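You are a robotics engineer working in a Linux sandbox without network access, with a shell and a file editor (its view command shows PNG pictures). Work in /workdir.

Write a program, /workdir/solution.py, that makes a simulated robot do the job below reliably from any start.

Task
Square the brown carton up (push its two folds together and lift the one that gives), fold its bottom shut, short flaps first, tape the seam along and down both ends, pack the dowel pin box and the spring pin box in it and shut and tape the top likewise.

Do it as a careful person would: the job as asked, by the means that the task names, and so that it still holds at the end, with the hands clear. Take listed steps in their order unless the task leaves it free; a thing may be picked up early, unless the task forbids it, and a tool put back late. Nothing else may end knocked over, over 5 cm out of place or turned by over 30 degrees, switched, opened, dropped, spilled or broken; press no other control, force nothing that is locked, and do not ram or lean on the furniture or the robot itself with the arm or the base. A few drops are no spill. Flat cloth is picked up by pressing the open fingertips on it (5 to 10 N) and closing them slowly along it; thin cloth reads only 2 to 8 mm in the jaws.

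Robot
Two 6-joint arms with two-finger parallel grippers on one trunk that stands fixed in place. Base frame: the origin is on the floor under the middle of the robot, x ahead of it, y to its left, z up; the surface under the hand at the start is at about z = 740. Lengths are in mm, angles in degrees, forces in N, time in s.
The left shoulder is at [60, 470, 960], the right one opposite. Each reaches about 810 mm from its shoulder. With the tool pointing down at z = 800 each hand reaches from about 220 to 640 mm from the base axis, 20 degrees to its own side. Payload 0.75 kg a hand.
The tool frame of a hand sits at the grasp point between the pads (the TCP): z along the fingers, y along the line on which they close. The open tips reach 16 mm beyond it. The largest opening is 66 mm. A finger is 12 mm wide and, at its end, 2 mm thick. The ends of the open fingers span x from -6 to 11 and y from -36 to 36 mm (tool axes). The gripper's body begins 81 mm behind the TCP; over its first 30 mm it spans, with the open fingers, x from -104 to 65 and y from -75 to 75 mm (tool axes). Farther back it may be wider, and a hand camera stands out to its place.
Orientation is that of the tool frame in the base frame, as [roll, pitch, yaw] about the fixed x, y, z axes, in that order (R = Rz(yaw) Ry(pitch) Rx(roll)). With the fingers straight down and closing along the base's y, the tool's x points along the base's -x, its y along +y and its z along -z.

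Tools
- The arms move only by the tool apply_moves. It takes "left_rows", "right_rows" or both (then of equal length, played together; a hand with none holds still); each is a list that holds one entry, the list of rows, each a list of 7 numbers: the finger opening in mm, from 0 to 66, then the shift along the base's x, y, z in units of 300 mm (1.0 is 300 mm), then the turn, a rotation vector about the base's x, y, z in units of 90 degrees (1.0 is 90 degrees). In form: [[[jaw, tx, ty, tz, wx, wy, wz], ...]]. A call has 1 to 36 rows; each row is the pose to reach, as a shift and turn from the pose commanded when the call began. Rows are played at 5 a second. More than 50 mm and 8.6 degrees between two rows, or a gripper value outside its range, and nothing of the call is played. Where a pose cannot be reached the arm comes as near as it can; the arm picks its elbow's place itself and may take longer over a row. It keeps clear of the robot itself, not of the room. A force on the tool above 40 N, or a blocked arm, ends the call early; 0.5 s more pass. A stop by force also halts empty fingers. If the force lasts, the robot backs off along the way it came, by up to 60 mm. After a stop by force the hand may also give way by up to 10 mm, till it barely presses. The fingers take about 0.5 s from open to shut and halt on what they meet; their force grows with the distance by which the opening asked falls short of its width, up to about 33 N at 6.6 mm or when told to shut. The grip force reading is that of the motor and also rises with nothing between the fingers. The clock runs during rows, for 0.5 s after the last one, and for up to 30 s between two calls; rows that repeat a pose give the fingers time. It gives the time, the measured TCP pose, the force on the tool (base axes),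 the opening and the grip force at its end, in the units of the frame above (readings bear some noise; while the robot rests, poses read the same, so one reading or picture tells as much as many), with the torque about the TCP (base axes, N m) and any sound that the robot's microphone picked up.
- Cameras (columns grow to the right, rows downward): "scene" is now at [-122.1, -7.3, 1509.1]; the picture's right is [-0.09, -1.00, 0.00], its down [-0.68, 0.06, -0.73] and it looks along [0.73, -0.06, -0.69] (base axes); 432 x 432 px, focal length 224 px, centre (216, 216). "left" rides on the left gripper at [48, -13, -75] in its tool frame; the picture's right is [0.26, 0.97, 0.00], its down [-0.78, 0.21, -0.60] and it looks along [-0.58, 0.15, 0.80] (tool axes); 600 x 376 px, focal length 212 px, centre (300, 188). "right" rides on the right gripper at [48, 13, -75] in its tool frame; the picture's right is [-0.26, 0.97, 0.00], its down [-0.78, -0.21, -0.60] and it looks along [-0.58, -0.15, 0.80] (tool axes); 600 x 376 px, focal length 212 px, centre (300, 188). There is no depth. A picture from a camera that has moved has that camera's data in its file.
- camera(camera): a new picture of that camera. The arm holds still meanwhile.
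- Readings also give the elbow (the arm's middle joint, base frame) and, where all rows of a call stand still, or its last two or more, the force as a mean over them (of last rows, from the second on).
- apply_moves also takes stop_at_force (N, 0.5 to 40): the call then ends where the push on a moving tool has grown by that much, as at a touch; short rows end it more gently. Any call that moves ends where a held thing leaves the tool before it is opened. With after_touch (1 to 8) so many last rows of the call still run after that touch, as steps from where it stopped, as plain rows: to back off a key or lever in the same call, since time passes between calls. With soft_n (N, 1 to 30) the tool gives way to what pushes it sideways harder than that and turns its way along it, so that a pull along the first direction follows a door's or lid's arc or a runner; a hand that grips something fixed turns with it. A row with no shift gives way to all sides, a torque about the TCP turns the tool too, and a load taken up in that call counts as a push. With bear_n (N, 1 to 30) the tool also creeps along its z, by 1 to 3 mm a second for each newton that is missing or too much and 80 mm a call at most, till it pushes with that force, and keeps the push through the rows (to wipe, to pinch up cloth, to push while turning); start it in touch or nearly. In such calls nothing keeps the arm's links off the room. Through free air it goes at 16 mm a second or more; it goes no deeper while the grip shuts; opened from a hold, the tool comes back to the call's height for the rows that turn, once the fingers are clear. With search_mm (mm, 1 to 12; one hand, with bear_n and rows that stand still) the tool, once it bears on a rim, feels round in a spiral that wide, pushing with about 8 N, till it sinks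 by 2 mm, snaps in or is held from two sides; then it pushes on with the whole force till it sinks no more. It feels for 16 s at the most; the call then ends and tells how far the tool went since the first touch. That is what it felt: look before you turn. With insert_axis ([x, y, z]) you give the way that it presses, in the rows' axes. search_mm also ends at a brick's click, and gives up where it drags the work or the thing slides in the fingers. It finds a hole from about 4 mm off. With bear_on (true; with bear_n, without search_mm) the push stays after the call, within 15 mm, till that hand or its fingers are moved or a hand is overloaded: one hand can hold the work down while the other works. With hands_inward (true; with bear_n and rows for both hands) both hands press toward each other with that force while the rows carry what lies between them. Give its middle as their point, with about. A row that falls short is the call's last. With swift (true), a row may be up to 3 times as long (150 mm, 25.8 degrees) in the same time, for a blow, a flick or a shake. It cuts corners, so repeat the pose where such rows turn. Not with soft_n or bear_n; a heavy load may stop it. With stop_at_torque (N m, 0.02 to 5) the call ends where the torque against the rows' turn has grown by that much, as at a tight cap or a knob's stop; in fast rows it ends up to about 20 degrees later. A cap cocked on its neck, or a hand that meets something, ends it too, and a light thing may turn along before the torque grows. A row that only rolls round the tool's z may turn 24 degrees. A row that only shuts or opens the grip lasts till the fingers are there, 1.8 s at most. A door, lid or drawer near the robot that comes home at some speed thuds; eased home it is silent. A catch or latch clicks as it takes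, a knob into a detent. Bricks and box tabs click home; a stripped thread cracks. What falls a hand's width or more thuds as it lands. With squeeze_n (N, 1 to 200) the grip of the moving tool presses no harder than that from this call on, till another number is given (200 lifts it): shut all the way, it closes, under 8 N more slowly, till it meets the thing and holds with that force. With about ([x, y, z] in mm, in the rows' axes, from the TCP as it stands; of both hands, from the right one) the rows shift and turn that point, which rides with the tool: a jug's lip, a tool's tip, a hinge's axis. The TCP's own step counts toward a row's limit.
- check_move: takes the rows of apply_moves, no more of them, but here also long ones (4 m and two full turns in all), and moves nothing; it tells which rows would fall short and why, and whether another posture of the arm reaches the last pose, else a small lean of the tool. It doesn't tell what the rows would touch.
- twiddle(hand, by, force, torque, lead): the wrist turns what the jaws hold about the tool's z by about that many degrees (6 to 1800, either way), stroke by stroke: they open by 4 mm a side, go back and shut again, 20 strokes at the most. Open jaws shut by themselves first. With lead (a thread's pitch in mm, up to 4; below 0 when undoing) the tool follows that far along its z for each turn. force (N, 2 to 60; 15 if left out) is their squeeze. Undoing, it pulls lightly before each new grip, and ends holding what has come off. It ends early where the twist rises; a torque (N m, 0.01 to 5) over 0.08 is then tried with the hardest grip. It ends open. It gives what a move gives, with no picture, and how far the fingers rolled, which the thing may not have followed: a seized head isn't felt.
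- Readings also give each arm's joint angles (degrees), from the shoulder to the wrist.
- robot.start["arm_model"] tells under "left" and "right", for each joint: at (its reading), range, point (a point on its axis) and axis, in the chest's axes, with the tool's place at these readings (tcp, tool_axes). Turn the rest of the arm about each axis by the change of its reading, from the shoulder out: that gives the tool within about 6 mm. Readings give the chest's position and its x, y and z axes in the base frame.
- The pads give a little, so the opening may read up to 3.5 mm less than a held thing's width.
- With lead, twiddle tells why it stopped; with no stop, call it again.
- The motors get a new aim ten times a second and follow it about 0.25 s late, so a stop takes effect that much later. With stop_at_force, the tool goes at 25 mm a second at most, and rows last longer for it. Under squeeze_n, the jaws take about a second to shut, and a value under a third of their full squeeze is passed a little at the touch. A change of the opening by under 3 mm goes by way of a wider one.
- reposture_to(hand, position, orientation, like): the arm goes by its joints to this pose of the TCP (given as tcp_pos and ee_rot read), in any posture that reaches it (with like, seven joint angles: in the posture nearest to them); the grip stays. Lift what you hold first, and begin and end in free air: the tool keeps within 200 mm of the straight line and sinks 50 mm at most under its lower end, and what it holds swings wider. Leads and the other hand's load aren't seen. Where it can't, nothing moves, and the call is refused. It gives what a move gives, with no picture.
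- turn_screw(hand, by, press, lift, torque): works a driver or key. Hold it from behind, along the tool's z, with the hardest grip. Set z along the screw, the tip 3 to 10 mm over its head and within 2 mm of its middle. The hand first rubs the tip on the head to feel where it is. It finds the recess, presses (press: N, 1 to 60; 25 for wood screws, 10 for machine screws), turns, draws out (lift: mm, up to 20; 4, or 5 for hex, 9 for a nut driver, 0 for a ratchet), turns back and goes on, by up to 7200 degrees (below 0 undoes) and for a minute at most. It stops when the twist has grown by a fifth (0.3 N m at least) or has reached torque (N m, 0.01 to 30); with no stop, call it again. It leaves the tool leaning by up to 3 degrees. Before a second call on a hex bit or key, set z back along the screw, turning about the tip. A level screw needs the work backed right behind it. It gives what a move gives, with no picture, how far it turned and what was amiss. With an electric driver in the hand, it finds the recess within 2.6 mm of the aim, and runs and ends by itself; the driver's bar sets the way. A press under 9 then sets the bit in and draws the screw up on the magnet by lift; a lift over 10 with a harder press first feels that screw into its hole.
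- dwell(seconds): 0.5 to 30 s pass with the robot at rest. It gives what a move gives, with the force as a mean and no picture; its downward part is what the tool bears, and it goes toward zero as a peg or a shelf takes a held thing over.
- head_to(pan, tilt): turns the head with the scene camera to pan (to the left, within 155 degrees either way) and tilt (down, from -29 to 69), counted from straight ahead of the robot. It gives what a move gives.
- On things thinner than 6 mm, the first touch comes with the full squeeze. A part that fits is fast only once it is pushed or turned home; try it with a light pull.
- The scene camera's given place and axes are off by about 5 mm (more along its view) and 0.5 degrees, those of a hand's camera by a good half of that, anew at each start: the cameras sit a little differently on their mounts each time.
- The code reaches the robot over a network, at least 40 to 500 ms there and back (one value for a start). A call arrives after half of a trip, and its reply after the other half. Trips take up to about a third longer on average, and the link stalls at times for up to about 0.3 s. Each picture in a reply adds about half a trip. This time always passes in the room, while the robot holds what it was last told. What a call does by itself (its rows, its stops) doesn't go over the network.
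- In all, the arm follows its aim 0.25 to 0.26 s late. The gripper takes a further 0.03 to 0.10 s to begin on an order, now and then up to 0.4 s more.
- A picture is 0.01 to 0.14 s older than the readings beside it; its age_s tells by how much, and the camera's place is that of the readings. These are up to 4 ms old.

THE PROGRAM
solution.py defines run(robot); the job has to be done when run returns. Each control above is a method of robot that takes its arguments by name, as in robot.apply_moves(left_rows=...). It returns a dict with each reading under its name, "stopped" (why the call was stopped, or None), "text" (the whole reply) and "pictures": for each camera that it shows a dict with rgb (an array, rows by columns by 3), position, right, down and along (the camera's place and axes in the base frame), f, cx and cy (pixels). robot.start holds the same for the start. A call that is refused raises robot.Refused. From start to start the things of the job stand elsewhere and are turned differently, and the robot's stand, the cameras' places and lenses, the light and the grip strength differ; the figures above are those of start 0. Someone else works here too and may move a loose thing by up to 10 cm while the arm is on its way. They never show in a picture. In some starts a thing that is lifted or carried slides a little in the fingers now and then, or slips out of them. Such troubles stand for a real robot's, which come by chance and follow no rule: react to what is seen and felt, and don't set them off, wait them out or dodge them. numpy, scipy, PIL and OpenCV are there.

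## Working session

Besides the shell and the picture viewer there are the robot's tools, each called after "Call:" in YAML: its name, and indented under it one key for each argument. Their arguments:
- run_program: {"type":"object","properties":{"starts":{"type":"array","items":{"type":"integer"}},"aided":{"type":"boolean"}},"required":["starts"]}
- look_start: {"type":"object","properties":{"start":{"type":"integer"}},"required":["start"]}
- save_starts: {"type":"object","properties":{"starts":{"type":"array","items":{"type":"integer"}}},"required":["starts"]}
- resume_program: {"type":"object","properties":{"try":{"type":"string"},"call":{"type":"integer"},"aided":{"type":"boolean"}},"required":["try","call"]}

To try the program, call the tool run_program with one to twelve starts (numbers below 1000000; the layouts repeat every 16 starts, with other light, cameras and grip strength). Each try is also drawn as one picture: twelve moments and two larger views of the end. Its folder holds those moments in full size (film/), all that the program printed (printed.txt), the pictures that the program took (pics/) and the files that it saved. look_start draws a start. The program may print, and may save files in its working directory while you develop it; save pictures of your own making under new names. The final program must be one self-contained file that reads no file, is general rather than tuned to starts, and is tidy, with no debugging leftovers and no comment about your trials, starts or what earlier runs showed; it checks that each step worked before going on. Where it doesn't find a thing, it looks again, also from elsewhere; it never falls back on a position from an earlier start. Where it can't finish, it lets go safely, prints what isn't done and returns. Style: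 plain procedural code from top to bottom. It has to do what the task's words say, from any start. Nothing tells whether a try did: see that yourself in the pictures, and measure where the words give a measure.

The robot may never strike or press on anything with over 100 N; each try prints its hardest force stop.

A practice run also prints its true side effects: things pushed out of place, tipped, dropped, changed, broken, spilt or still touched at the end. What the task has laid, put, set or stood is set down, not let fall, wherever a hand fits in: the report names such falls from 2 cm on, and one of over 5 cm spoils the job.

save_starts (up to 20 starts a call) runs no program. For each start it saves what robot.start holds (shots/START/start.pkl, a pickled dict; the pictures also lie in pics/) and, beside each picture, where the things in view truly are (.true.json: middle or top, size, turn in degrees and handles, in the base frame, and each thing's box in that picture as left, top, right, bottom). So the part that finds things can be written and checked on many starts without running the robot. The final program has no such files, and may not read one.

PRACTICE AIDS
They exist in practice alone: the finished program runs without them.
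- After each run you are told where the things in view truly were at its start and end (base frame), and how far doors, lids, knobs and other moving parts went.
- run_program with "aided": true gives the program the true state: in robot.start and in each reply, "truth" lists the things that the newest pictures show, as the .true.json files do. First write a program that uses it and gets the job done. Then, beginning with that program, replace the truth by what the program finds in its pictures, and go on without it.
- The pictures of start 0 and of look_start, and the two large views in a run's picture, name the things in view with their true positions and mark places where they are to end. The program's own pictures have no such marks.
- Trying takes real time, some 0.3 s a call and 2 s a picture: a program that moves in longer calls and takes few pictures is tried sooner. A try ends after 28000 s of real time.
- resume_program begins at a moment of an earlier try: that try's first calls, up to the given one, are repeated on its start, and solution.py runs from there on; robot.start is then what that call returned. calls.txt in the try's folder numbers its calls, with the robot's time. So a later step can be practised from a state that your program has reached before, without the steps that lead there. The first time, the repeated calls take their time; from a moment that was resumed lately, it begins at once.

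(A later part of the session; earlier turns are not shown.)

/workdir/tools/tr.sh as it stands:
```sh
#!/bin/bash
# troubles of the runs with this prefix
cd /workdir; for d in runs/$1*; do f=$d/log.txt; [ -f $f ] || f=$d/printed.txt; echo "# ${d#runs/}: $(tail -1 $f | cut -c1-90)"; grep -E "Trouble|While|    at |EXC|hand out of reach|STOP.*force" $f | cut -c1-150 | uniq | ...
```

Call:
run_program:
  starts: [323,336,341,343,345,346,348,349,350,351,339,347]
  aided: true

```text
start 323: the program ran to its end; ended at 1483 s after 765 calls; force stops 0; side effects: none; picture: runs/110_start323/film.png
truly, at the start (base frame, mm): dowel pin box middle [632.0, 224.0, 757.0], turned 175.0 degrees; brown carton inside top [359.0, 222.0, 813.0], turned -61.0 degrees; spring pin box middle [548.0, -23.0, 757.0], turned 112.0 degrees; feed unit base middle [562.0, -590.0, 803.0], turned -90.0 degrees; short sleeve middle [562.0, -732.0, 763.0], turned 90.0 degrees; feed roller middle [502.0, -788.0, 759.0], turned 90.0 degrees; feed roller middle [502.0, -392.0, 759.0], turned 90.0 degrees; brown carton left wall middle [384.0, 270.0, 748.0], turned to 2.0 degrees (shut 90.0, open 0.0); brown carton left bottom flap middle [312.0, 230.0, 748.0], turned to 0.0 degrees (shut 90.0, open 0.0); feed roller middle [562.0, -788.0, 759.0], turned 90.0 degrees; red tape gun middle [410.0, 440.0, 769.0], turned 2.0 degrees; brown carton left top flap middle [456.0, 310.0, 748.0], turned to 0.0 degrees (shut 90.0, open 0.0); brown carton front bottom flap middle [323.0, 201.0, 742.0], turned to 0.0 degrees (shut 90.0, open 0.0); toothed pulley middle [622.0, -732.0, 755.0], turned 90.0 degrees; feed roller middle [562.0, -392.0, 759.0], turned 90.0 degrees; brown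 carton front top flap middle [474.0, 285.0, 742.0], turned to 0.0 degrees (shut 90.0, open 0.0)
truly, at the end (base frame, mm): brown carton middle [393.0, -48.0, 792.0], turned -134.0 degrees; brown carton left top flap middle [387.0, 46.0, 839.0], turned to 90.2 degrees (shut 90.0, open 0.0); brown carton back top flap middle [311.0, 23.0, 843.0], turned to 90.0 degrees (shut 90.0, open 0.0); brown carton right top flap middle [292.0, -47.0, 836.0], turned to 94.5 degrees (shut 90.0, open 0.0); brown carton front top flap middle [367.0, -23.0, 843.0], turned to 90.4 degrees (shut 90.0, open 0.0); brown carton left wall middle [411.0, 73.0, 792.0], turned to 87.2 degrees (shut 90.0, open 0.0); brown carton right wall middle [268.0, -73.0, 792.0], turned to 87.2 degrees (shut 90.0, open 0.0); brown carton back wall middle [286.0, 48.0, 792.0], turned to 92.8 degrees (shut 90.0, open 0.0)
truly, parts that move: brown carton left wall turns from 90 (shut) to 0 (open) degrees: 2 at the start, 2 to 135 on the way, 87.2 at the end; brown carton left bottom flap turns from 90 (shut) to 0 (open) degrees: 0 at the start, 0 to 154.7 on the way, 89.7 at the end; brown carton left top flap turns from 90 (shut) to 0 (open) degrees: 0 at the start, -34 to 155.2 on the way, 90.2 at the end; brown carton front bottom flap turns from 90 (shut) to 0 (open) degrees: 0 at the start, 0 to 90.4 on the way, 90 at the end; brown carton front top flap turns from 90 (shut) to 0 (open) degrees: 0 at the start, -35 to 90.4 on the way, 90.4 at the end; brown carton back top flap turns from 90 (shut) to 0 (open) degrees: 0 at the start, -95.2 to 90.5 on the way, 90 at the end; brown carton back wall turns from 90 (shut) to 0 (open) degrees: 178 at the start, 45 to 178 on the way, 92.8 at the end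; brown carton back bottom flap turns from 90 (shut) to 0 (open) degrees: 0 at the start, -7.7 to 90.5 on the way, 89.8 at the end

start 336: the program ran to its end; ended at 1319 s after 699 calls; force stops 0; side effects: none; picture: runs/110_start336/film.png
truly, at the start (base frame, mm): dowel pin box middle [597.0, 87.0, 757.0], turned 96.0 degrees; brown carton inside top [357.0, -32.0, 813.0], turned -101.0 degrees; spring pin box middle [580.0, -133.0, 757.0], turned 153.0 degrees; bronze bush middle [502.0, -648.0, 757.0], turned 90.0 degrees; feed roller middle [502.0, -592.0, 759.0], turned 90.0 degrees; short sleeve middle [562.0, -648.0, 763.0], turned 90.0 degrees; feed unit base middle [562.0, -790.0, 803.0], turned -90.0 degrees; feed roller middle [562.0, -592.0, 759.0], turned 90.0 degrees; short sleeve middle [562.0, -932.0, 763.0], turned 90.0 degrees; feed roller middle [502.0, -988.0, 759.0], turned 90.0 degrees; toothed pulley middle [622.0, -648.0, 755.0], turned 90.0 degrees; kitting board middle [592.0, -592.0, 756.0], turned -90.0 degrees; roller shaft middle [682.0, -648.0, 815.0], turned 90.0 degrees; feed roller middle [562.0, -988.0, 759.0], turned 90.0 degrees
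truly, at the end (base frame, mm): brown carton middle [377.0, -41.0, 792.0], turned -136.0 degrees; brown carton left top flap middle [374.0, 53.0, 839.0], turned to 90.0 degrees (shut 90.0, open 0.0); brown carton back top flap middle [298.0, 32.0, 843.0], turned to 90.0 degrees (shut 90.0, open 0.0); brown carton front top flap middle [353.0, -15.0, 843.0], turned to 90.4 degrees (shut 90.0, open 0.0); brown carton right top flap middle [276.0, -36.0, 836.0], turned to 94.4 degrees (shut 90.0, open 0.0); brown carton left wall middle [398.0, 79.0, 792.0], turned to 87.3 degrees (shut 90.0, open 0.0); brown carton back wall middle [273.0, 58.0, 792.0], turned to 92.7 degrees (shut 90.0, open 0.0); brown carton right wall middle [252.0, -62.0, 792.0], turned to 87.3 degrees (shut 90.0, open 0.0); red tape gun middle [412.0, 243.0, 769.0], turned 1.0 degrees
truly, parts that move: brown carton right top flap turns from 90 (shut) to 0 (open) degrees: -0 at the start, -39.2 to 165.8 on the way, 94.4 at the end; brown carton back top flap turns from 90 (shut) to 0 (open) degrees: 0 at the start, -101.5 to 90.5 on the way, 90 at the end; brown carton right wall turns from 90 (shut) to 0 (open) degrees: 2 at the start, 2 to 135 on the way, 87.3 at the end; brown carton back wall turns from 90 (shut) to 0 (open) degrees: 178 at the start, 45 to 178 on the way, 92.7 at the end; brown carton back bottom flap turns from 90 (shut) to 0 (open) degrees: 0 at the start, -5.5 to 90.5 on the way, 90 at the end; brown carton left wall turns from 90 (shut) to 0 (open) degrees: 2 at the start, 2 to 135 on the way, 87.3 at the end; brown carton left bottom flap turns from 90 (shut) to 0 (open) degrees: 0 at the start, 0 to 163.7 on the way, 89.7 at the end; brown carton front bottom flap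 turns from 90 (shut) to 0 (open) degrees: 0 at the start, 0 to 90.6 on the way, 90 at the end

start 341: the program ran to its end; ended at 1244 s after 710 calls; force stops 0; side effects: none; picture: runs/110_start341/film.png
truly, at the start (base frame, mm): dowel pin box middle [586.0, 10.0, 757.0], turned -95.0 degrees; brown carton inside top [332.0, 60.0, 813.0], turned -90.0 degrees; spring pin box middle [627.0, -136.0, 757.0], turned 40.0 degrees; brown carton left bottom flap middle [294.0, 90.0, 748.0], turned to 0.0 degrees (shut 90.0, open 0.0); brown carton left wall middle [376.0, 90.0, 748.0], turned to 2.0 degrees (shut 90.0, open 0.0); brown carton front bottom flap middle [290.0, 60.0, 742.0], turned to 0.0 degrees (shut 90.0, open 0.0); red tape gun middle [415.0, 239.0, 769.0], turned 2.0 degrees; bronze bush middle [502.0, -648.0, 757.0], turned 90.0 degrees; brown carton left top flap middle [459.0, 90.0, 748.0], turned to 0.0 degrees (shut 90.0, open 0.0); brown carton front top flap middle [463.0, 60.0, 742.0], turned to 0.0 degrees (shut 90.0, open 0.0); feed roller middle [502.0, -592.0, 759.0], turned 90.0 degrees; short sleeve middle [562.0, -648.0, 763.0], turned 90.0 degrees; brown carton back bottom flap middle [290.0, -80.0, 751.0], turned to 0.0 degrees (shut 90.0, open 0.0); brown carton back wall middle [376.0, -80.0, 751.0], turned to 178.0 degrees (shut 90.0, open 0.0); feed unit base middle [562.0, -790.0, 803.0], turned -90.0 degrees; feed roller middle [562.0, -592.0, 759.0], turned 90.0 degrees
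truly, at the end (base frame, mm): brown carton middle [378.0, -38.0, 792.0], turned -132.0 degrees; brown carton left top flap middle [368.0, 56.0, 839.0], turned to 90.0 degrees (shut 90.0, open 0.0); brown carton right top flap middle [277.0, -41.0, 837.0], turned to 93.5 degrees (shut 90.0, open 0.0); brown carton back top flap middle [294.0, 30.0, 843.0], turned to 90.0 degrees (shut 90.0, open 0.0); brown carton front top flap middle [352.0, -14.0, 843.0], turned to 90.4 degrees (shut 90.0, open 0.0); brown carton left wall middle [391.0, 83.0, 792.0], turned to 87.3 degrees (shut 90.0, open 0.0); brown carton right wall middle [255.0, -68.0, 792.0], turned to 87.3 degrees (shut 90.0, open 0.0); brown carton back wall middle [267.0, 53.0, 792.0], turned to 92.7 degrees (shut 90.0, open 0.0); red tape gun middle [425.0, 248.0, 769.0], turned 0.0 degrees
truly, parts that move: brown carton left bottom flap turns from 90 (shut) to 0 (open) degrees: 0 at the start, 0 to 162.7 on the way, 89.7 at the end; brown carton left wall turns from 90 (shut) to 0 (open) degrees: 2 at the start, 2 to 135 on the way, 87.3 at the end; brown carton front bottom flap turns from 90 (shut) to 0 (open) degrees: 0 at the start, -0.2 to 90.5 on the way, 90 at the end; brown carton left top flap turns from 90 (shut) to 0 (open) degrees: 0 at the start, -36.8 to 144.2 on the way, 90 at the end; brown carton front top flap turns from 90 (shut) to 0 (open) degrees: 0 at the start, -35.9 to 90.4 on the way, 90.4 at the end; brown carton back bottom flap turns from 90 (shut) to 0 (open) degrees: 0 at the start, -6.8 to 90.4 on the way, 90 at the end; brown carton back wall turns from 90 (shut) to 0 (open) degrees: 178 at the start, 45 to 178 on the way, 92.7 at the end; brown carton back top flap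 turns from 90 (shut) to 0 (open) degrees: 0 at the start, -97.1 to 90.4 on the way, 90 at the end

start 343: the program ran to its end; ended at 1259 s after 698 calls; force stops 0; side effects: none; picture: runs/110_start343/film.png
truly, at the start (base frame, mm): dowel pin box middle [617.0, 151.0, 757.0], turned 77.0 degrees; brown carton inside top [273.0, 100.0, 813.0], turned -91.0 degrees; spring pin box middle [618.0, -65.0, 757.0], turned -155.0 degrees; red tape gun middle [415.0, 339.0, 769.0], turned 2.0 degrees; feed unit base middle [562.0, -690.0, 803.0], turned -90.0 degrees; brown carton left top flap middle [400.0, 128.0, 748.0], turned to 0.0 degrees (shut 90.0, open 0.0); short sleeve middle [562.0, -832.0, 763.0], turned 90.0 degrees; brown carton left wall middle [318.0, 130.0, 748.0], turned to 2.0 degrees (shut 90.0, open 0.0); feed roller middle [502.0, -888.0, 759.0], turned 90.0 degrees; brown carton front top flap middle [404.0, 98.0, 742.0], turned to 0.0 degrees (shut 90.0, open 0.0); bronze bush middle [502.0, -436.0, 757.0], turned 90.0 degrees; toothed pulley middle [622.0, -548.0, 755.0], turned 90.0 degrees; kitting board middle [592.0, -492.0, 756.0], turned -90.0 degrees; brown carton left bottom flap middle [236.0, 131.0, 748.0], turned to 0.0 degrees (shut 90.0, open 0.0); toothed pulley middle [622.0, -832.0, 755.0], turned 90.0 degrees; roller shaft middle [682.0, -548.0, 815.0], turned 90.0 degrees
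truly, at the end (base frame, mm): brown carton middle [380.0, -47.0, 792.0], turned -137.0 degrees; brown carton left top flap middle [378.0, 47.0, 837.0], turned to 93.2 degrees (shut 90.0, open 0.0); brown carton back top flap middle [301.0, 27.0, 843.0], turned to 90.0 degrees (shut 90.0, open 0.0); brown carton front top flap middle [356.0, -21.0, 843.0], turned to 90.4 degrees (shut 90.0, open 0.0); brown carton right top flap middle [279.0, -41.0, 838.0], turned to 91.2 degrees (shut 90.0, open 0.0); brown carton left wall middle [403.0, 73.0, 792.0], turned to 87.2 degrees (shut 90.0, open 0.0); brown carton back wall middle [277.0, 53.0, 792.0], turned to 92.8 degrees (shut 90.0, open 0.0); brown carton right wall middle [254.0, -67.0, 792.0], turned to 87.2 degrees (shut 90.0, open 0.0); red tape gun middle [416.0, 349.0, 769.0], turned 3.0 degrees
truly, parts that move: brown carton left top flap turns from 90 (shut) to 0 (open) degrees: 0 at the start, -34.3 to 165.9 on the way, 93.2 at the end; brown carton left wall turns from 90 (shut) to 0 (open) degrees: 2 at the start, 2 to 131.9 on the way, 87.2 at the end; brown carton front top flap turns from 90 (shut) to 0 (open) degrees: 0 at the start, -35.7 to 90.4 on the way, 90.4 at the end; brown carton left bottom flap turns from 90 (shut) to 0 (open) degrees: 0 at the start, 0 to 162.1 on the way, 89.7 at the end; brown carton back top flap turns from 90 (shut) to 0 (open) degrees: 0 at the start, -97 to 90.4 on the way, 90 at the end; brown carton back wall turns from 90 (shut) to 0 (open) degrees: 178 at the start, 48.1 to 178 on the way, 92.8 at the end; brown carton back bottom flap turns from 90 (shut) to 0 (open) degrees: 0 at the start, -6.8 to 90.5 on the way, 90 at the end; brown carton right bottom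 flap turns from 90 (shut) to 0 (open) degrees: 0 at the start, 0 to 161.6 on the way, 89.7 at the end

start 345: the program ran to its end; ended at 1290 s after 697 calls; force stops 0; side effects: none; picture: runs/110_start345/film.png
truly, at the start (base frame, mm): dowel pin box middle [655.0, 101.0, 757.0], turned -58.0 degrees; brown carton inside top [383.0, 110.0, 813.0], turned -103.0 degrees; spring pin box middle [597.0, -150.0, 757.0], turned -152.0 degrees; brown carton left bottom flap middle [353.0, 147.0, 748.0], turned to 0.0 degrees (shut 90.0, open 0.0); brown carton front bottom flap middle [342.0, 119.0, 742.0], turned to 0.0 degrees (shut 90.0, open 0.0); brown carton left wall middle [433.0, 129.0, 748.0], turned to 2.0 degrees (shut 90.0, open 0.0); brown carton back bottom flap middle [312.0, -18.0, 751.0], turned to 0.0 degrees (shut 90.0, open 0.0); brown carton left top flap middle [514.0, 111.0, 748.0], turned to 0.0 degrees (shut 90.0, open 0.0); brown carton back wall middle [396.0, -37.0, 751.0], turned to 178.0 degrees (shut 90.0, open 0.0); bronze bush middle [552.0, -548.0, 757.0], turned 90.0 degrees; red tape gun middle [465.0, 339.0, 769.0], turned 2.0 degrees; bronze bush middle [552.0, -832.0, 757.0], turned 90.0 degrees; brown carton back top flap middle [480.0, -55.0, 751.0], turned to 0.0 degrees (shut 90.0, open 0.0); feed unit base middle [612.0, -690.0, 803.0], turned -90.0 degrees; feed roller middle [552.0, -492.0, 759.0], turned 90.0 degrees; feed roller middle [552.0, -888.0, 759.0], turned 90.0 degrees
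truly, at the end (base frame, mm): brown carton middle [376.0, -44.0, 792.0], turned -138.0 degrees; brown carton left top flap middle [375.0, 50.0, 839.0], turned to 90.0 degrees (shut 90.0, open 0.0); brown carton back top flap middle [298.0, 31.0, 843.0], turned to 90.0 degrees (shut 90.0, open 0.0); brown carton front top flap middle [352.0, -18.0, 843.0], turned to 90.4 degrees (shut 90.0, open 0.0); brown carton right top flap middle [275.0, -37.0, 838.0], turned to 92.2 degrees (shut 90.0, open 0.0); brown carton left wall middle [400.0, 76.0, 792.0], turned to 87.3 degrees (shut 90.0, open 0.0); brown carton back wall middle [274.0, 58.0, 792.0], turned to 92.7 degrees (shut 90.0, open 0.0); brown carton right wall middle [250.0, -62.0, 792.0], turned to 87.3 degrees (shut 90.0, open 0.0); red tape gun middle [463.0, 346.0, 769.0], turned -1.0 degrees
truly, parts that move: brown carton left bottom flap turns from 90 (shut) to 0 (open) degrees: 0 at the start, 0 to 159.5 on the way, 89.7 at the end; brown carton front bottom flap turns from 90 (shut) to 0 (open) degrees: 0 at the start, 0 to 90.5 on the way, 90 at the end; brown carton left wall turns from 90 (shut) to 0 (open) degrees: 2 at the start, 2 to 132.6 on the way, 87.3 at the end; brown carton back bottom flap turns from 90 (shut) to 0 (open) degrees: 0 at the start, -6.3 to 90.5 on the way, 90 at the end; brown carton left top flap turns from 90 (shut) to 0 (open) degrees: 0 at the start, -37.7 to 144 on the way, 90 at the end; brown carton back wall turns from 90 (shut) to 0 (open) degrees: 178 at the start, 47.4 to 178 on the way, 92.7 at the end; brown carton back top flap turns from 90 (shut) to 0 (open) degrees: 0 at the start, -97 to 90.4 on the way, 90 at the end; brown carton right bottom flap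 turns from 90 (shut) to 0 (open) degrees: 0.1 at the start, 0.1 to 161 on the way, 89.7 at the end

start 346: the program ran to its end; ended at 1432 s after 725 calls; force stops 0; side effects: none; picture: runs/110_start346/film.png
truly, at the start (base frame, mm): brown carton middle [385.0, 67.0, 742.0], turned -79.0 degrees; dowel pin box middle [638.0, 197.0, 757.0], turned 149.0 degrees; brown carton inside top [341.0, 59.0, 813.0], turned -79.0 degrees; spring pin box middle [631.0, 62.0, 757.0], turned -71.0 degrees; brown carton back bottom flap middle [327.0, -87.0, 751.0], turned to 0.0 degrees (shut 90.0, open 0.0); brown carton back wall middle [411.0, -70.0, 751.0], turned to 178.0 degrees (shut 90.0, open 0.0); brown carton front bottom flap middle [300.0, 51.0, 742.0], turned to 0.0 degrees (shut 90.0, open 0.0); red tape gun middle [430.0, 336.0, 769.0], turned 0.0 degrees; brown carton back top flap middle [496.0, -54.0, 751.0], turned to 0.0 degrees (shut 90.0, open 0.0); brown carton left bottom flap middle [298.0, 81.0, 748.0], turned to 0.0 degrees (shut 90.0, open 0.0); brown carton left wall middle [379.0, 97.0, 748.0], turned to 2.0 degrees (shut 90.0, open 0.0); brown carton left top flap middle [460.0, 112.0, 748.0], turned to 0.0 degrees (shut 90.0, open 0.0); brown carton front top flap middle [470.0, 83.0, 742.0], turned to 0.0 degrees (shut 90.0, open 0.0)
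truly, at the end (base frame, mm): brown carton middle [384.0, -30.0, 792.0], turned -131.0 degrees; brown carton left top flap middle [373.0, 63.0, 837.0], turned to 94.1 degrees (shut 90.0, open 0.0); brown carton back top flap middle [299.0, 36.0, 843.0], turned to 90.1 degrees (shut 90.0, open 0.0); brown carton front top flap middle [357.0, -7.0, 843.0], turned to 90.5 degrees (shut 90.0, open 0.0); brown carton right top flap middle [283.0, -34.0, 836.0], turned to 95.2 degrees (shut 90.0, open 0.0); brown carton left wall middle [395.0, 91.0, 792.0], turned to 87.3 degrees (shut 90.0, open 0.0); brown carton right wall middle [260.0, -61.0, 792.0], turned to 87.3 degrees (shut 90.0, open 0.0); brown carton back wall middle [272.0, 60.0, 792.0], turned to 92.7 degrees (shut 90.0, open 0.0); red tape gun middle [427.0, 337.0, 769.0], turned 0.0 degrees
truly, parts that move: brown carton back bottom flap turns from 90 (shut) to 0 (open) degrees: 0 at the start, -10.3 to 90.6 on the way, 90 at the end; brown carton back wall turns from 90 (shut) to 0 (open) degrees: 178 at the start, 45 to 178 on the way, 92.7 at the end; brown carton front bottom flap turns from 90 (shut) to 0 (open) degrees: 0 at the start, 0 to 90.5 on the way, 90 at the end; brown carton back top flap turns from 90 (shut) to 0 (open) degrees: 0 at the start, -97 to 90.5 on the way, 90.1 at the end; brown carton left bottom flap turns from 90 (shut) to 0 (open) degrees: 0 at the start, 0 to 161.5 on the way, 89.7 at the end; brown carton left wall turns from 90 (shut) to 0 (open) degrees: 2 at the start, 2 to 135 on the way, 87.3 at the end; brown carton left top flap turns from 90 (shut) to 0 (open) degrees: 0 at the start, -33.9 to 158.8 on the way, 94.1 at the end; brown carton front top flap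 turns from 90 (shut) to 0 (open) degrees: 0 at the start, -35.9 to 90.5 on the way, 90.5 at the end

start 348: the program ran to its end; ended at 1501 s after 698 calls; force stops 0; side effects: none; picture: runs/110_start348/film.png
truly, at the start (base frame, mm): brown carton middle [359.0, 224.0, 742.0], turned -72.0 degrees; dowel pin box middle [608.0, 70.0, 757.0], turned 131.0 degrees; brown carton inside top [316.0, 210.0, 813.0], turned -72.0 degrees; spring pin box middle [575.0, 235.0, 757.0], turned 94.0 degrees; red tape gun middle [415.0, 439.0, 769.0], turned 2.0 degrees; brown carton left top flap middle [428.0, 278.0, 748.0], turned to 0.0 degrees (shut 90.0, open 0.0); brown carton front top flap middle [441.0, 251.0, 742.0], turned to 0.0 degrees (shut 90.0, open 0.0); brown carton left wall middle [349.0, 253.0, 748.0], turned to 2.0 degrees (shut 90.0, open 0.0); feed unit base middle [562.0, -590.0, 803.0], turned -90.0 degrees; bronze bush middle [502.0, -732.0, 757.0], turned 90.0 degrees; bronze bush middle [502.0, -448.0, 757.0], turned 90.0 degrees; short sleeve middle [562.0, -732.0, 763.0], turned 90.0 degrees; short sleeve middle [562.0, -448.0, 763.0], turned 90.0 degrees; brown carton left bottom flap middle [271.0, 227.0, 748.0], turned to 0.0 degrees (shut 90.0, open 0.0); feed roller middle [502.0, -392.0, 759.0], turned 90.0 degrees; brown carton front bottom flap middle [277.0, 197.0, 742.0], turned to 0.0 degrees (shut 90.0, open 0.0)
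truly, at the end (base frame, mm): brown carton middle [380.0, -32.0, 792.0], turned -131.0 degrees; brown carton left top flap middle [369.0, 62.0, 837.0], turned to 92.8 degrees (shut 90.0, open 0.0); brown carton right top flap middle [280.0, -36.0, 839.0], turned to 90.7 degrees (shut 90.0, open 0.0); brown carton front top flap middle [354.0, -8.0, 843.0], turned to 90.4 degrees (shut 90.0, open 0.0); brown carton back top flap middle [295.0, 35.0, 843.0], turned to 89.9 degrees (shut 90.0, open 0.0); brown carton left wall middle [391.0, 90.0, 792.0], turned to 87.5 degrees (shut 90.0, open 0.0); brown carton right wall middle [257.0, -63.0, 792.0], turned to 87.5 degrees (shut 90.0, open 0.0); brown carton back wall middle [268.0, 58.0, 792.0], turned to 92.5 degrees (shut 90.0, open 0.0)
truly, parts that move: brown carton left top flap turns from 90 (shut) to 0 (open) degrees: 0 at the start, -36.8 to 164.5 on the way, 92.8 at the end; brown carton front top flap turns from 90 (shut) to 0 (open) degrees: 0 at the start, -35.9 to 90.4 on the way, 90.4 at the end; brown carton left wall turns from 90 (shut) to 0 (open) degrees: 2 at the start, 2 to 135 on the way, 87.5 at the end; brown carton left bottom flap turns from 90 (shut) to 0 (open) degrees: 0 at the start, 0 to 163.2 on the way, 89.7 at the end; brown carton front bottom flap turns from 90 (shut) to 0 (open) degrees: 0 at the start, 0 to 90.5 on the way, 90 at the end; brown carton back wall turns from 90 (shut) to 0 (open) degrees: 178 at the start, 45 to 178 on the way, 92.5 at the end; brown carton back bottom flap turns from 90 (shut) to 0 (open) degrees: 0 at the start, -4.2 to 90.5 on the way, 90 at the end; brown carton back top flap turns from 90 (shut) to 0 (open) degrees: 0 at the start, -97.1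 to 90.4 on the way, 89.9 at the end

start 349: the program ran to its end; ended at 1244 s after 707 calls; force stops 0; side effects: none; picture: runs/110_start349/film.png
truly, at the start (base frame, mm): brown carton middle [339.0, 58.0, 742.0], turned -102.0 degrees; dowel pin box middle [599.0, 84.0, 757.0], turned -143.0 degrees; brown carton inside top [295.0, 67.0, 813.0], turned -102.0 degrees; spring pin box middle [577.0, -148.0, 757.0], turned 90.0 degrees; red tape gun middle [425.0, 292.0, 769.0], turned 2.0 degrees; brown carton left wall middle [345.0, 87.0, 748.0], turned to 2.0 degrees (shut 90.0, open 0.0); brown carton left bottom flap middle [264.0, 104.0, 748.0], turned to 0.0 degrees (shut 90.0, open 0.0); brown carton left top flap middle [425.0, 70.0, 748.0], turned to 0.0 degrees (shut 90.0, open 0.0); brown carton front bottom flap middle [254.0, 75.0, 742.0], turned to 0.0 degrees (shut 90.0, open 0.0); brown carton front top flap middle [423.0, 40.0, 742.0], turned to 0.0 degrees (shut 90.0, open 0.0); bronze bush middle [502.0, -598.0, 757.0], turned 90.0 degrees; feed roller middle [502.0, -542.0, 759.0], turned 90.0 degrees; feed unit base middle [562.0, -740.0, 803.0], turned -90.0 degrees; short sleeve middle [562.0, -598.0, 763.0], turned 90.0 degrees; brown carton back wall middle [310.0, -79.0, 751.0], turned to 178.0 degrees (shut 90.0, open 0.0); brown carton back bottom flap middle [226.0, -62.0, 751.0], turned to 0.0 degrees (shut 90.0, open 0.0)
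truly, at the end (base frame, mm): brown carton middle [377.0, -51.0, 792.0], turned -136.0 degrees; brown carton left top flap middle [374.0, 43.0, 839.0], turned to 90.7 degrees (shut 90.0, open 0.0); brown carton front top flap middle [353.0, -25.0, 843.0], turned to 90.4 degrees (shut 90.0, open 0.0); brown carton right top flap middle [276.0, -46.0, 836.0], turned to 94.5 degrees (shut 90.0, open 0.0); brown carton back top flap middle [298.0, 22.0, 843.0], turned to 90.1 degrees (shut 90.0, open 0.0); brown carton left wall middle [399.0, 69.0, 792.0], turned to 87.2 degrees (shut 90.0, open 0.0); brown carton right wall middle [252.0, -72.0, 792.0], turned to 87.2 degrees (shut 90.0, open 0.0); brown carton back wall middle [273.0, 48.0, 792.0], turned to 92.8 degrees (shut 90.0, open 0.0); red tape gun middle [418.0, 302.0, 769.0], turned 1.0 degrees
truly, parts that move: brown carton left wall turns from 90 (shut) to 0 (open) degrees: 2 at the start, 2 to 135 on the way, 87.2 at the end; brown carton left bottom flap turns from 90 (shut) to 0 (open) degrees: 0 at the start, 0 to 156.4 on the way, 89.7 at the end; brown carton left top flap turns from 90 (shut) to 0 (open) degrees: 0 at the start, -35.3 to 157.4 on the way, 90.7 at the end; brown carton front bottom flap turns from 90 (shut) to 0 (open) degrees: 0 at the start, 0 to 90.4 on the way, 90 at the end; brown carton front top flap turns from 90 (shut) to 0 (open) degrees: 0 at the start, -35.4 to 90.4 on the way, 90.4 at the end; brown carton back wall turns from 90 (shut) to 0 (open) degrees: 178 at the start, 45 to 178 on the way, 92.8 at the end; brown carton back bottom flap turns from 90 (shut) to 0 (open) degrees: 0 at the start, -6.1 to 90.5 on the way, 90 at the end; brown carton back top flap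 turns from 90 (shut) to 0 (open) degrees: 0 at the start, -95.3 to 90.5 on the way, 90.1 at the end

start 350: the program ran to its end; ended at 1271 s after 729 calls; force stops 0; side effects: none; picture: runs/110_start350/film.png
truly, at the start (base frame, mm): dowel pin box middle [625.0, 68.0, 757.0], turned -4.0 degrees; brown carton inside top [361.0, 162.0, 813.0], turned -99.0 degrees; spring pin box middle [610.0, -81.0, 757.0], turned 18.0 degrees; brown carton left bottom flap middle [328.0, 197.0, 748.0], turned to 0.0 degrees (shut 90.0, open 0.0); brown carton left wall middle [410.0, 185.0, 748.0], turned to 2.0 degrees (shut 90.0, open 0.0); brown carton front bottom flap middle [320.0, 168.0, 742.0], turned to 0.0 degrees (shut 90.0, open 0.0); red tape gun middle [428.0, 344.0, 769.0], turned 1.0 degrees; brown carton left top flap middle [491.0, 172.0, 748.0], turned to 0.0 degrees (shut 90.0, open 0.0); brown carton front top flap middle [490.0, 142.0, 742.0], turned to 0.0 degrees (shut 90.0, open 0.0); brown carton back wall middle [384.0, 17.0, 751.0], turned to 178.0 degrees (shut 90.0, open 0.0); brown carton back bottom flap middle [299.0, 29.0, 751.0], turned to 0.0 degrees (shut 90.0, open 0.0); brown carton back top flap middle [470.0, 4.0, 751.0], turned to 0.0 degrees (shut 90.0, open 0.0)
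truly, at the end (base frame, mm): brown carton middle [375.0, -35.0, 792.0], turned -132.0 degrees; brown carton left top flap middle [365.0, 59.0, 839.0], turned to 90.0 degrees (shut 90.0, open 0.0); brown carton right top flap middle [274.0, -37.0, 837.0], turned to 92.7 degrees (shut 90.0, open 0.0); brown carton front top flap middle [348.0, -11.0, 843.0], turned to 90.4 degrees (shut 90.0, open 0.0); brown carton back top flap middle [290.0, 33.0, 843.0], turned to 90.0 degrees (shut 90.0, open 0.0); brown carton left wall middle [388.0, 86.0, 792.0], turned to 87.3 degrees (shut 90.0, open 0.0); brown carton right wall middle [251.0, -65.0, 792.0], turned to 87.3 degrees (shut 90.0, open 0.0); brown carton back wall middle [264.0, 57.0, 792.0], turned to 92.7 degrees (shut 90.0, open 0.0); red tape gun middle [431.0, 344.0, 769.0], turned 0.0 degrees
truly, parts that move: brown carton left bottom flap turns from 90 (shut) to 0 (open) degrees: 0 at the start, 0 to 164.3 on the way, 89.7 at the end; brown carton left wall turns from 90 (shut) to 0 (open) degrees: 2 at the start, 2 to 135 on the way, 87.3 at the end; brown carton front bottom flap turns from 90 (shut) to 0 (open) degrees: 0 at the start, 0 to 90.5 on the way, 90 at the end; brown carton left top flap turns from 90 (shut) to 0 (open) degrees: 0 at the start, -38.6 to 144.2 on the way, 90 at the end; brown carton front top flap turns from 90 (shut) to 0 (open) degrees: 0 at the start, -33.5 to 90.4 on the way, 90.4 at the end; brown carton back wall turns from 90 (shut) to 0 (open) degrees: 178 at the start, 45 to 178 on the way, 92.7 at the end; brown carton back bottom flap turns from 90 (shut) to 0 (open) degrees: 0 at the start, -7.4 to 90.5 on the way, 90 at the end; brown carton back top flap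 turns from 90 (shut) to 0 (open) degrees: 0 at the start, -97.1 to 90.4 on the way, 90 at the end

start 351: the program ran to its end; ended at 1252 s after 727 calls; force stops 0; side effects: none; picture: runs/110_start351/film.png
truly, at the start (base frame, mm): dowel pin box middle [588.0, 194.0, 757.0], turned -9.0 degrees; brown carton inside top [343.0, 121.0, 813.0], turned -56.0 degrees; spring pin box middle [557.0, -144.0, 757.0], turned 173.0 degrees; brown carton left wall middle [363.0, 171.0, 748.0], turned to 2.0 degrees (shut 90.0, open 0.0); brown carton left top flap middle [432.0, 217.0, 748.0], turned to 0.0 degrees (shut 90.0, open 0.0); brown carton left bottom flap middle [295.0, 125.0, 748.0], turned to 0.0 degrees (shut 90.0, open 0.0); brown carton front top flap middle [452.0, 194.0, 742.0], turned to 0.0 degrees (shut 90.0, open 0.0); feed unit base middle [562.0, -690.0, 803.0], turned -90.0 degrees; red tape gun middle [452.0, 336.0, 769.0], turned -1.0 degrees; feed roller middle [502.0, -492.0, 759.0], turned 90.0 degrees; brown carton front bottom flap middle [308.0, 98.0, 742.0], turned to 0.0 degrees (shut 90.0, open 0.0); short sleeve middle [562.0, -548.0, 763.0], turned 90.0 degrees; feed roller middle [562.0, -492.0, 759.0], turned 90.0 degrees; short sleeve middle [562.0, -832.0, 763.0], turned 90.0 degrees; feed roller middle [502.0, -888.0, 759.0], turned 90.0 degrees; brown carton back wall middle [458.0, 30.0, 751.0], turned to 178.0 degrees (shut 90.0, open 0.0)
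truly, at the end (base frame, mm): brown carton middle [377.0, -38.0, 792.0], turned -133.0 degrees; brown carton left top flap middle [368.0, 57.0, 838.0], turned to 91.8 degrees (shut 90.0, open 0.0); brown carton right top flap middle [277.0, -38.0, 839.0], turned to 90.7 degrees (shut 90.0, open 0.0); brown carton back top flap middle [294.0, 32.0, 843.0], turned to 90.0 degrees (shut 90.0, open 0.0); brown carton front top flap middle [351.0, -13.0, 843.0], turned to 90.4 degrees (shut 90.0, open 0.0); brown carton left wall middle [392.0, 84.0, 792.0], turned to 88.0 degrees (shut 90.0, open 0.0); brown carton right wall middle [253.0, -65.0, 792.0], turned to 88.0 degrees (shut 90.0, open 0.0); brown carton back wall middle [268.0, 57.0, 792.0], turned to 92.0 degrees (shut 90.0, open 0.0); red tape gun middle [445.0, 336.0, 769.0], turned -1.0 degrees
truly, parts that move: brown carton left wall turns from 90 (shut) to 0 (open) degrees: 2 at the start, 2 to 135 on the way, 88 at the end; brown carton left top flap turns from 90 (shut) to 0 (open) degrees: 0 at the start, -36.4 to 164.7 on the way, 91.8 at the end; brown carton left bottom flap turns from 90 (shut) to 0 (open) degrees: 0 at the start, 0 to 157.6 on the way, 89.7 at the end; brown carton front top flap turns from 90 (shut) to 0 (open) degrees: 0 at the start, -35.1 to 90.4 on the way, 90.4 at the end; brown carton front bottom flap turns from 90 (shut) to 0 (open) degrees: 0 at the start, 0 to 90.5 on the way, 90.1 at the end; brown carton back wall turns from 90 (shut) to 0 (open) degrees: 178 at the start, 45 to 178 on the way, 92 at the end; brown carton back top flap turns from 90 (shut) to 0 (open) degrees: 0 at the start, -96.9 to 90.4 on the way, 90 at the end; brown carton back bottom flap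 turns from 90 (shut) to 0 (open) degrees: 0 at the start, -6.8 to 90.5 on the way, 90 at the end

start 339: the program ran to its end; ended at 1330 s after 732 calls; force stops 0; side effects: none; picture: runs/110_start339/film.png
truly, at the start (base frame, mm): dowel pin box middle [632.0, 224.0, 757.0], turned 175.0 degrees; brown carton inside top [360.0, 221.0, 813.0], turned -61.0 degrees; spring pin box middle [548.0, -24.0, 757.0], turned 112.0 degrees; red tape gun middle [410.0, 440.0, 769.0], turned 2.0 degrees; brown carton left top flap middle [456.0, 310.0, 748.0], turned to 0.0 degrees (shut 90.0, open 0.0); brown carton left wall middle [384.0, 269.0, 748.0], turned to 2.0 degrees (shut 90.0, open 0.0); brown carton front top flap middle [474.0, 285.0, 742.0], turned to 0.0 degrees (shut 90.0, open 0.0); brown carton left bottom flap middle [312.0, 229.0, 748.0], turned to 0.0 degrees (shut 90.0, open 0.0); brown carton front bottom flap middle [323.0, 201.0, 742.0], turned to 0.0 degrees (shut 90.0, open 0.0); brown carton back bottom flap middle [391.0, 79.0, 751.0], turned to 0.0 degrees (shut 90.0, open 0.0); brown carton back top flap middle [542.0, 163.0, 751.0], turned to 0.0 degrees (shut 90.0, open 0.0); brown carton back wall middle [467.0, 121.0, 751.0], turned to 178.0 degrees (shut 90.0, open 0.0)
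truly, at the end (base frame, mm): brown carton middle [378.0, -35.0, 792.0], turned -132.0 degrees; brown carton left top flap middle [368.0, 60.0, 839.0], turned to 90.0 degrees (shut 90.0, open 0.0); brown carton right top flap middle [278.0, -37.0, 839.0], turned to 90.1 degrees (shut 90.0, open 0.0); brown carton back top flap middle [295.0, 34.0, 843.0], turned to 90.0 degrees (shut 90.0, open 0.0); brown carton front top flap middle [352.0, -11.0, 843.0], turned to 90.3 degrees (shut 90.0, open 0.0); brown carton left wall middle [391.0, 87.0, 792.0], turned to 87.8 degrees (shut 90.0, open 0.0); brown carton right wall middle [255.0, -64.0, 792.0], turned to 87.8 degrees (shut 90.0, open 0.0); brown carton back wall middle [268.0, 57.0, 792.0], turned to 92.2 degrees (shut 90.0, open 0.0)
truly, parts that move: brown carton left top flap turns from 90 (shut) to 0 (open) degrees: 0 at the start, -39.4 to 158.2 on the way, 90 at the end; brown carton left wall turns from 90 (shut) to 0 (open) degrees: 2 at the start, 2 to 135 on the way, 87.8 at the end; brown carton front top flap turns from 90 (shut) to 0 (open) degrees: 0 at the start, -34.8 to 90.4 on the way, 90.3 at the end; brown carton left bottom flap turns from 90 (shut) to 0 (open) degrees: 0 at the start, 0 to 159.9 on the way, 89.7 at the end; brown carton front bottom flap turns from 90 (shut) to 0 (open) degrees: 0 at the start, 0 to 90.4 on the way, 90 at the end; brown carton back bottom flap turns from 90 (shut) to 0 (open) degrees: 0 at the start, -6.9 to 90.5 on the way, 90 at the end; brown carton back top flap turns from 90 (shut) to 0 (open) degrees: 0 at the start, -98.8 to 90.4 on the way, 90 at the end; brown carton back wall turns from 90 (shut) to 0 (open) degrees: 178 at the start, 45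 to 178 on the way, 92.2 at the end

start 347: the program ran to its end; ended at 1396 s after 709 calls; force stops 0; side effects: none; picture: runs/110_start347/film.png
truly, at the start (base frame, mm): brown carton middle [399.0, 108.0, 742.0], turned -91.0 degrees; dowel pin box middle [597.0, 185.0, 757.0], turned 27.0 degrees; brown carton inside top [355.0, 109.0, 813.0], turned -91.0 degrees; spring pin box middle [570.0, -1.0, 757.0], turned -54.0 degrees; brown carton back bottom flap middle [311.0, -31.0, 751.0], turned to 0.0 degrees (shut 90.0, open 0.0); red tape gun middle [422.0, 395.0, 769.0], turned 4.0 degrees; brown carton back wall middle [397.0, -32.0, 751.0], turned to 178.0 degrees (shut 90.0, open 0.0); brown carton front bottom flap middle [313.0, 109.0, 742.0], turned to 0.0 degrees (shut 90.0, open 0.0); brown carton left wall middle [400.0, 138.0, 748.0], turned to 2.0 degrees (shut 90.0, open 0.0); brown carton left bottom flap middle [318.0, 139.0, 748.0], turned to 0.0 degrees (shut 90.0, open 0.0); brown carton left top flap middle [482.0, 137.0, 748.0], turned to 0.0 degrees (shut 90.0, open 0.0); brown carton back top flap middle [484.0, -33.0, 751.0], turned to 0.0 degrees (shut 90.0, open 0.0); brown carton front top flap middle [486.0, 107.0, 742.0], turned to 0.0 degrees (shut 90.0, open 0.0)
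truly, at the end (base frame, mm): brown carton middle [384.0, -48.0, 792.0], turned -135.0 degrees; brown carton left top flap middle [379.0, 46.0, 836.0], turned to 94.9 degrees (shut 90.0, open 0.0); brown carton right top flap middle [283.0, -45.0, 838.0], turned to 91.4 degrees (shut 90.0, open 0.0); brown carton front top flap middle [359.0, -23.0, 843.0], turned to 90.5 degrees (shut 90.0, open 0.0); brown carton back top flap middle [303.0, 24.0, 843.0], turned to 90.0 degrees (shut 90.0, open 0.0); brown carton left wall middle [403.0, 72.0, 792.0], turned to 87.3 degrees (shut 90.0, open 0.0); brown carton right wall middle [258.0, -71.0, 792.0], turned to 87.3 degrees (shut 90.0, open 0.0); brown carton back wall middle [278.0, 49.0, 792.0], turned to 92.7 degrees (shut 90.0, open 0.0)
truly, parts that move: brown carton back bottom flap turns from 90 (shut) to 0 (open) degrees: 0 at the start, -6.5 to 90.5 on the way, 90 at the end; brown carton back wall turns from 90 (shut) to 0 (open) degrees: 178 at the start, 45 to 178 on the way, 92.7 at the end; brown carton front bottom flap turns from 90 (shut) to 0 (open) degrees: 0 at the start, 0 to 90.5 on the way, 90 at the end; brown carton left wall turns from 90 (shut) to 0 (open) degrees: 2 at the start, 2 to 135 on the way, 87.3 at the end; brown carton left bottom flap turns from 90 (shut) to 0 (open) degrees: 0 at the start, 0 to 165.2 on the way, 89.7 at the end; brown carton left top flap turns from 90 (shut) to 0 (open) degrees: 0 at the start, -41 to 164 on the way, 94.9 at the end; brown carton back top flap turns from 90 (shut) to 0 (open) degrees: 0 at the start, -102.7 to 90.4 on the way, 90 at the end; brown carton front top flap turns from 90 (shut) to 0 (open) degrees: 0 at the start, -36.8 to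 90.5 on the way, 90.5 at the end
```

```bash
cd /workdir; tools/tr.sh 110
```

```text
# 110_start323: The carton is packed, shut and taped.
Trouble while spreading the long flaps: a flap did not stay where it was bent
    at open_long_flaps:2125 call 424
# 110_start336: The carton is packed, shut and taped.
# 110_start339: The carton is packed, shut and taped.
# 110_start341: The carton is packed, shut and taped.
# 110_start343: The carton is packed, shut and taped.
# 110_start345: The carton is packed, shut and taped.
# 110_start346: The carton is packed, shut and taped.
# 110_start347: The carton is packed, shut and taped.
# 110_start348: The carton is packed, shut and taped.
# 110_start349: The carton is packed, shut and taped.
# 110_start350: The carton is packed, shut and taped.
# 110_start351: The carton is packed, shut and taped.
```

```bash
cd /workdir && cat tools/final.sh && tools/final.sh && wc -l solution.py && cmp solution.py final_110.py; ls runs | tail -30; cat tools/tr.sh
```

```text
#!/bin/bash
# build the tidy final
cd /workdir
cat exp/head.py exp/core.py exp/job.py exp/see.py exp/flow.py | grep -v '#d$' > solution.py
python -m py_compile solution.py
python - <<'PY'
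import ast,re
src=open('/workdir/solution.py').read()
t=ast.parse(src)
names=set()
for n in t.body:
    if isinstance(n,(ast.FunctionDef,ast.ClassDef)): names.add(n.name)
    elif isinstance(n,ast.Assign):
        for x in n.targets:
            for y in ast.walk(x):
                if isinstance(y,ast.Name): names.add(y.id)
    elif isinstance(n,(ast.Import,ast.ImportFrom)):
        for a in n.names: names.add(a.asname or a.name)
used={}
for n in ast.walk(t):
    if isinstance(n,ast.Name) and isinstance(n.ctx,ast.Load): used[n.id]=used.get(n.id,0)+1
print('unused',[n for n in names if n not in used and n!='run'])
import builtins
loc=set()
for n in ast.walk(t):
    if isinstance(n,ast.Name) and isinstance(n.ctx,ast.Store): loc.add(n.id)
    if isinstance(n,ast.arg): loc.add(n.arg)
    if isinstance(n,ast.FunctionDef): loc.add(n.name)
    if isinstance(n,ast.ExceptHandler) and n.name: loc.add(n.name)
print('undefined',[n for n in used if n not in loc and n not in names and not hasattr(builtins,n)])
for f in ast.walk(t):
    if isinstance(f,ast.FunctionDef):
        st={y.id for y in ast.walk(f) if isinstance(y,ast.Name) and isinstance(y.ctx,ast.Store)}|{a.arg for a in f.args.args}
        ld={y.id for y in ast.walk(f) if isinstance(y,ast.Name) and isinstance(y.ctx,ast.Load)}
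        u=st-ld-{'_','attempt'}
        if u: print(f.name,u)
print(len(src.splitlines()),'lines; longest',max(map(len,src.splitlines())))
PY
unused []
undefined []
2086 lines; longest 143
2086 solution.py
105_start305
105_start307
105_start311
105_start312
106_start305
107_start305
108_start315
108_start321
108_start322
108_start323
108_start324
108_start328
109_start305
109_start315
109_start321
109_start322
109_start323
109_start326
110_start323
110_start336
110_start339
110_start341
110_start343
110_start345
110_start346
110_start347
110_start348
110_start349
110_start350
110_start351
#!/bin/bash
# troubles of the runs with this prefix
cd /workdir; for d in runs/$1*; do f=$d/log.txt; [ -f $f ] || f=$d/printed.txt; echo "# ${d#runs/}: $(tail -1 $f | cut -c1-90)"; grep -E "Trouble|While|    at |EXC|hand out of reach|STOP.*force" $f | cut -c1-150 | uniq | head -${2:-8}; done
```

```bash
cd /workdir && cat tools/ends.py && python tools/ends.py 110 0 6
```

```text
"""ends.py RUNPREFIX [first count]: per run, the scene view and the far-end view after each taping"""
import sys,glob,json,re,numpy as np
from PIL import Image,ImageDraw
runs=sorted(glob.glob(f'/workdir/runs/{sys.argv[1]}*'))
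if len(sys.argv)>2: runs=runs[int(sys.argv[2]):][:int(sys.argv[3])]
def cam(f):
    j=json.load(open(f)); return j
def pr(j,p):
    d=np.array(p)-j['position']; z=d@j['along']; return j['cx']+j['f']*(d@j['right'])/z,j['cy']+j['f']*(d@j['down'])/z
rows=[]
for r in runs:
    fs=sorted(glob.glob(r+'/pics/*.json'),key=lambda f:int(re.search(r'/(\d+)_',f[len(r):]).group(1)))
    fs=[f for f in fs if 'true' not in f]
    tiles=[]; scene=None
    for f in fs:
        j=cam(f)
        if 'scene' in f: scene=(f,j); continue
        if 'left' in f and j['along'][0]<-0.6 and j['along'][2]>-0.6 and 800<j['position'][2]<1000 and j['position'][0]>380:
            u,v=pr(scene[1],(321,10,815)); im=Image.open(scene[0][:-4]+'png').crop((int(u-42),int(v-42),int(u+42),int(v+42))).resize((200,200),Image.BICUBIC)
            h=Image.open(f[:-4]+'png').crop((110,0,490,280)).resize((271,200),Image.BICUBIC)
            t=Image.new('RGB',(471,200)); t.paste(im,(0,0)); t.paste(h,(200,0)); ImageDraw.Draw(t).text((2,2),r[-4:]+' '+f.split('/')[-1][:-5],fill='white'); tiles.append(t)
    rows.append(tiles)
W=max(map(len,rows))
S=Image.new('RGB',(475*W,202*len(rows)))
for i,row in enumerate(rows):
    for k,t in enumerate(row): S.paste(t,(475*k,202*i))
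S.save('/workdir/view/a.png'); print(S.size)
(950, 1212)
```

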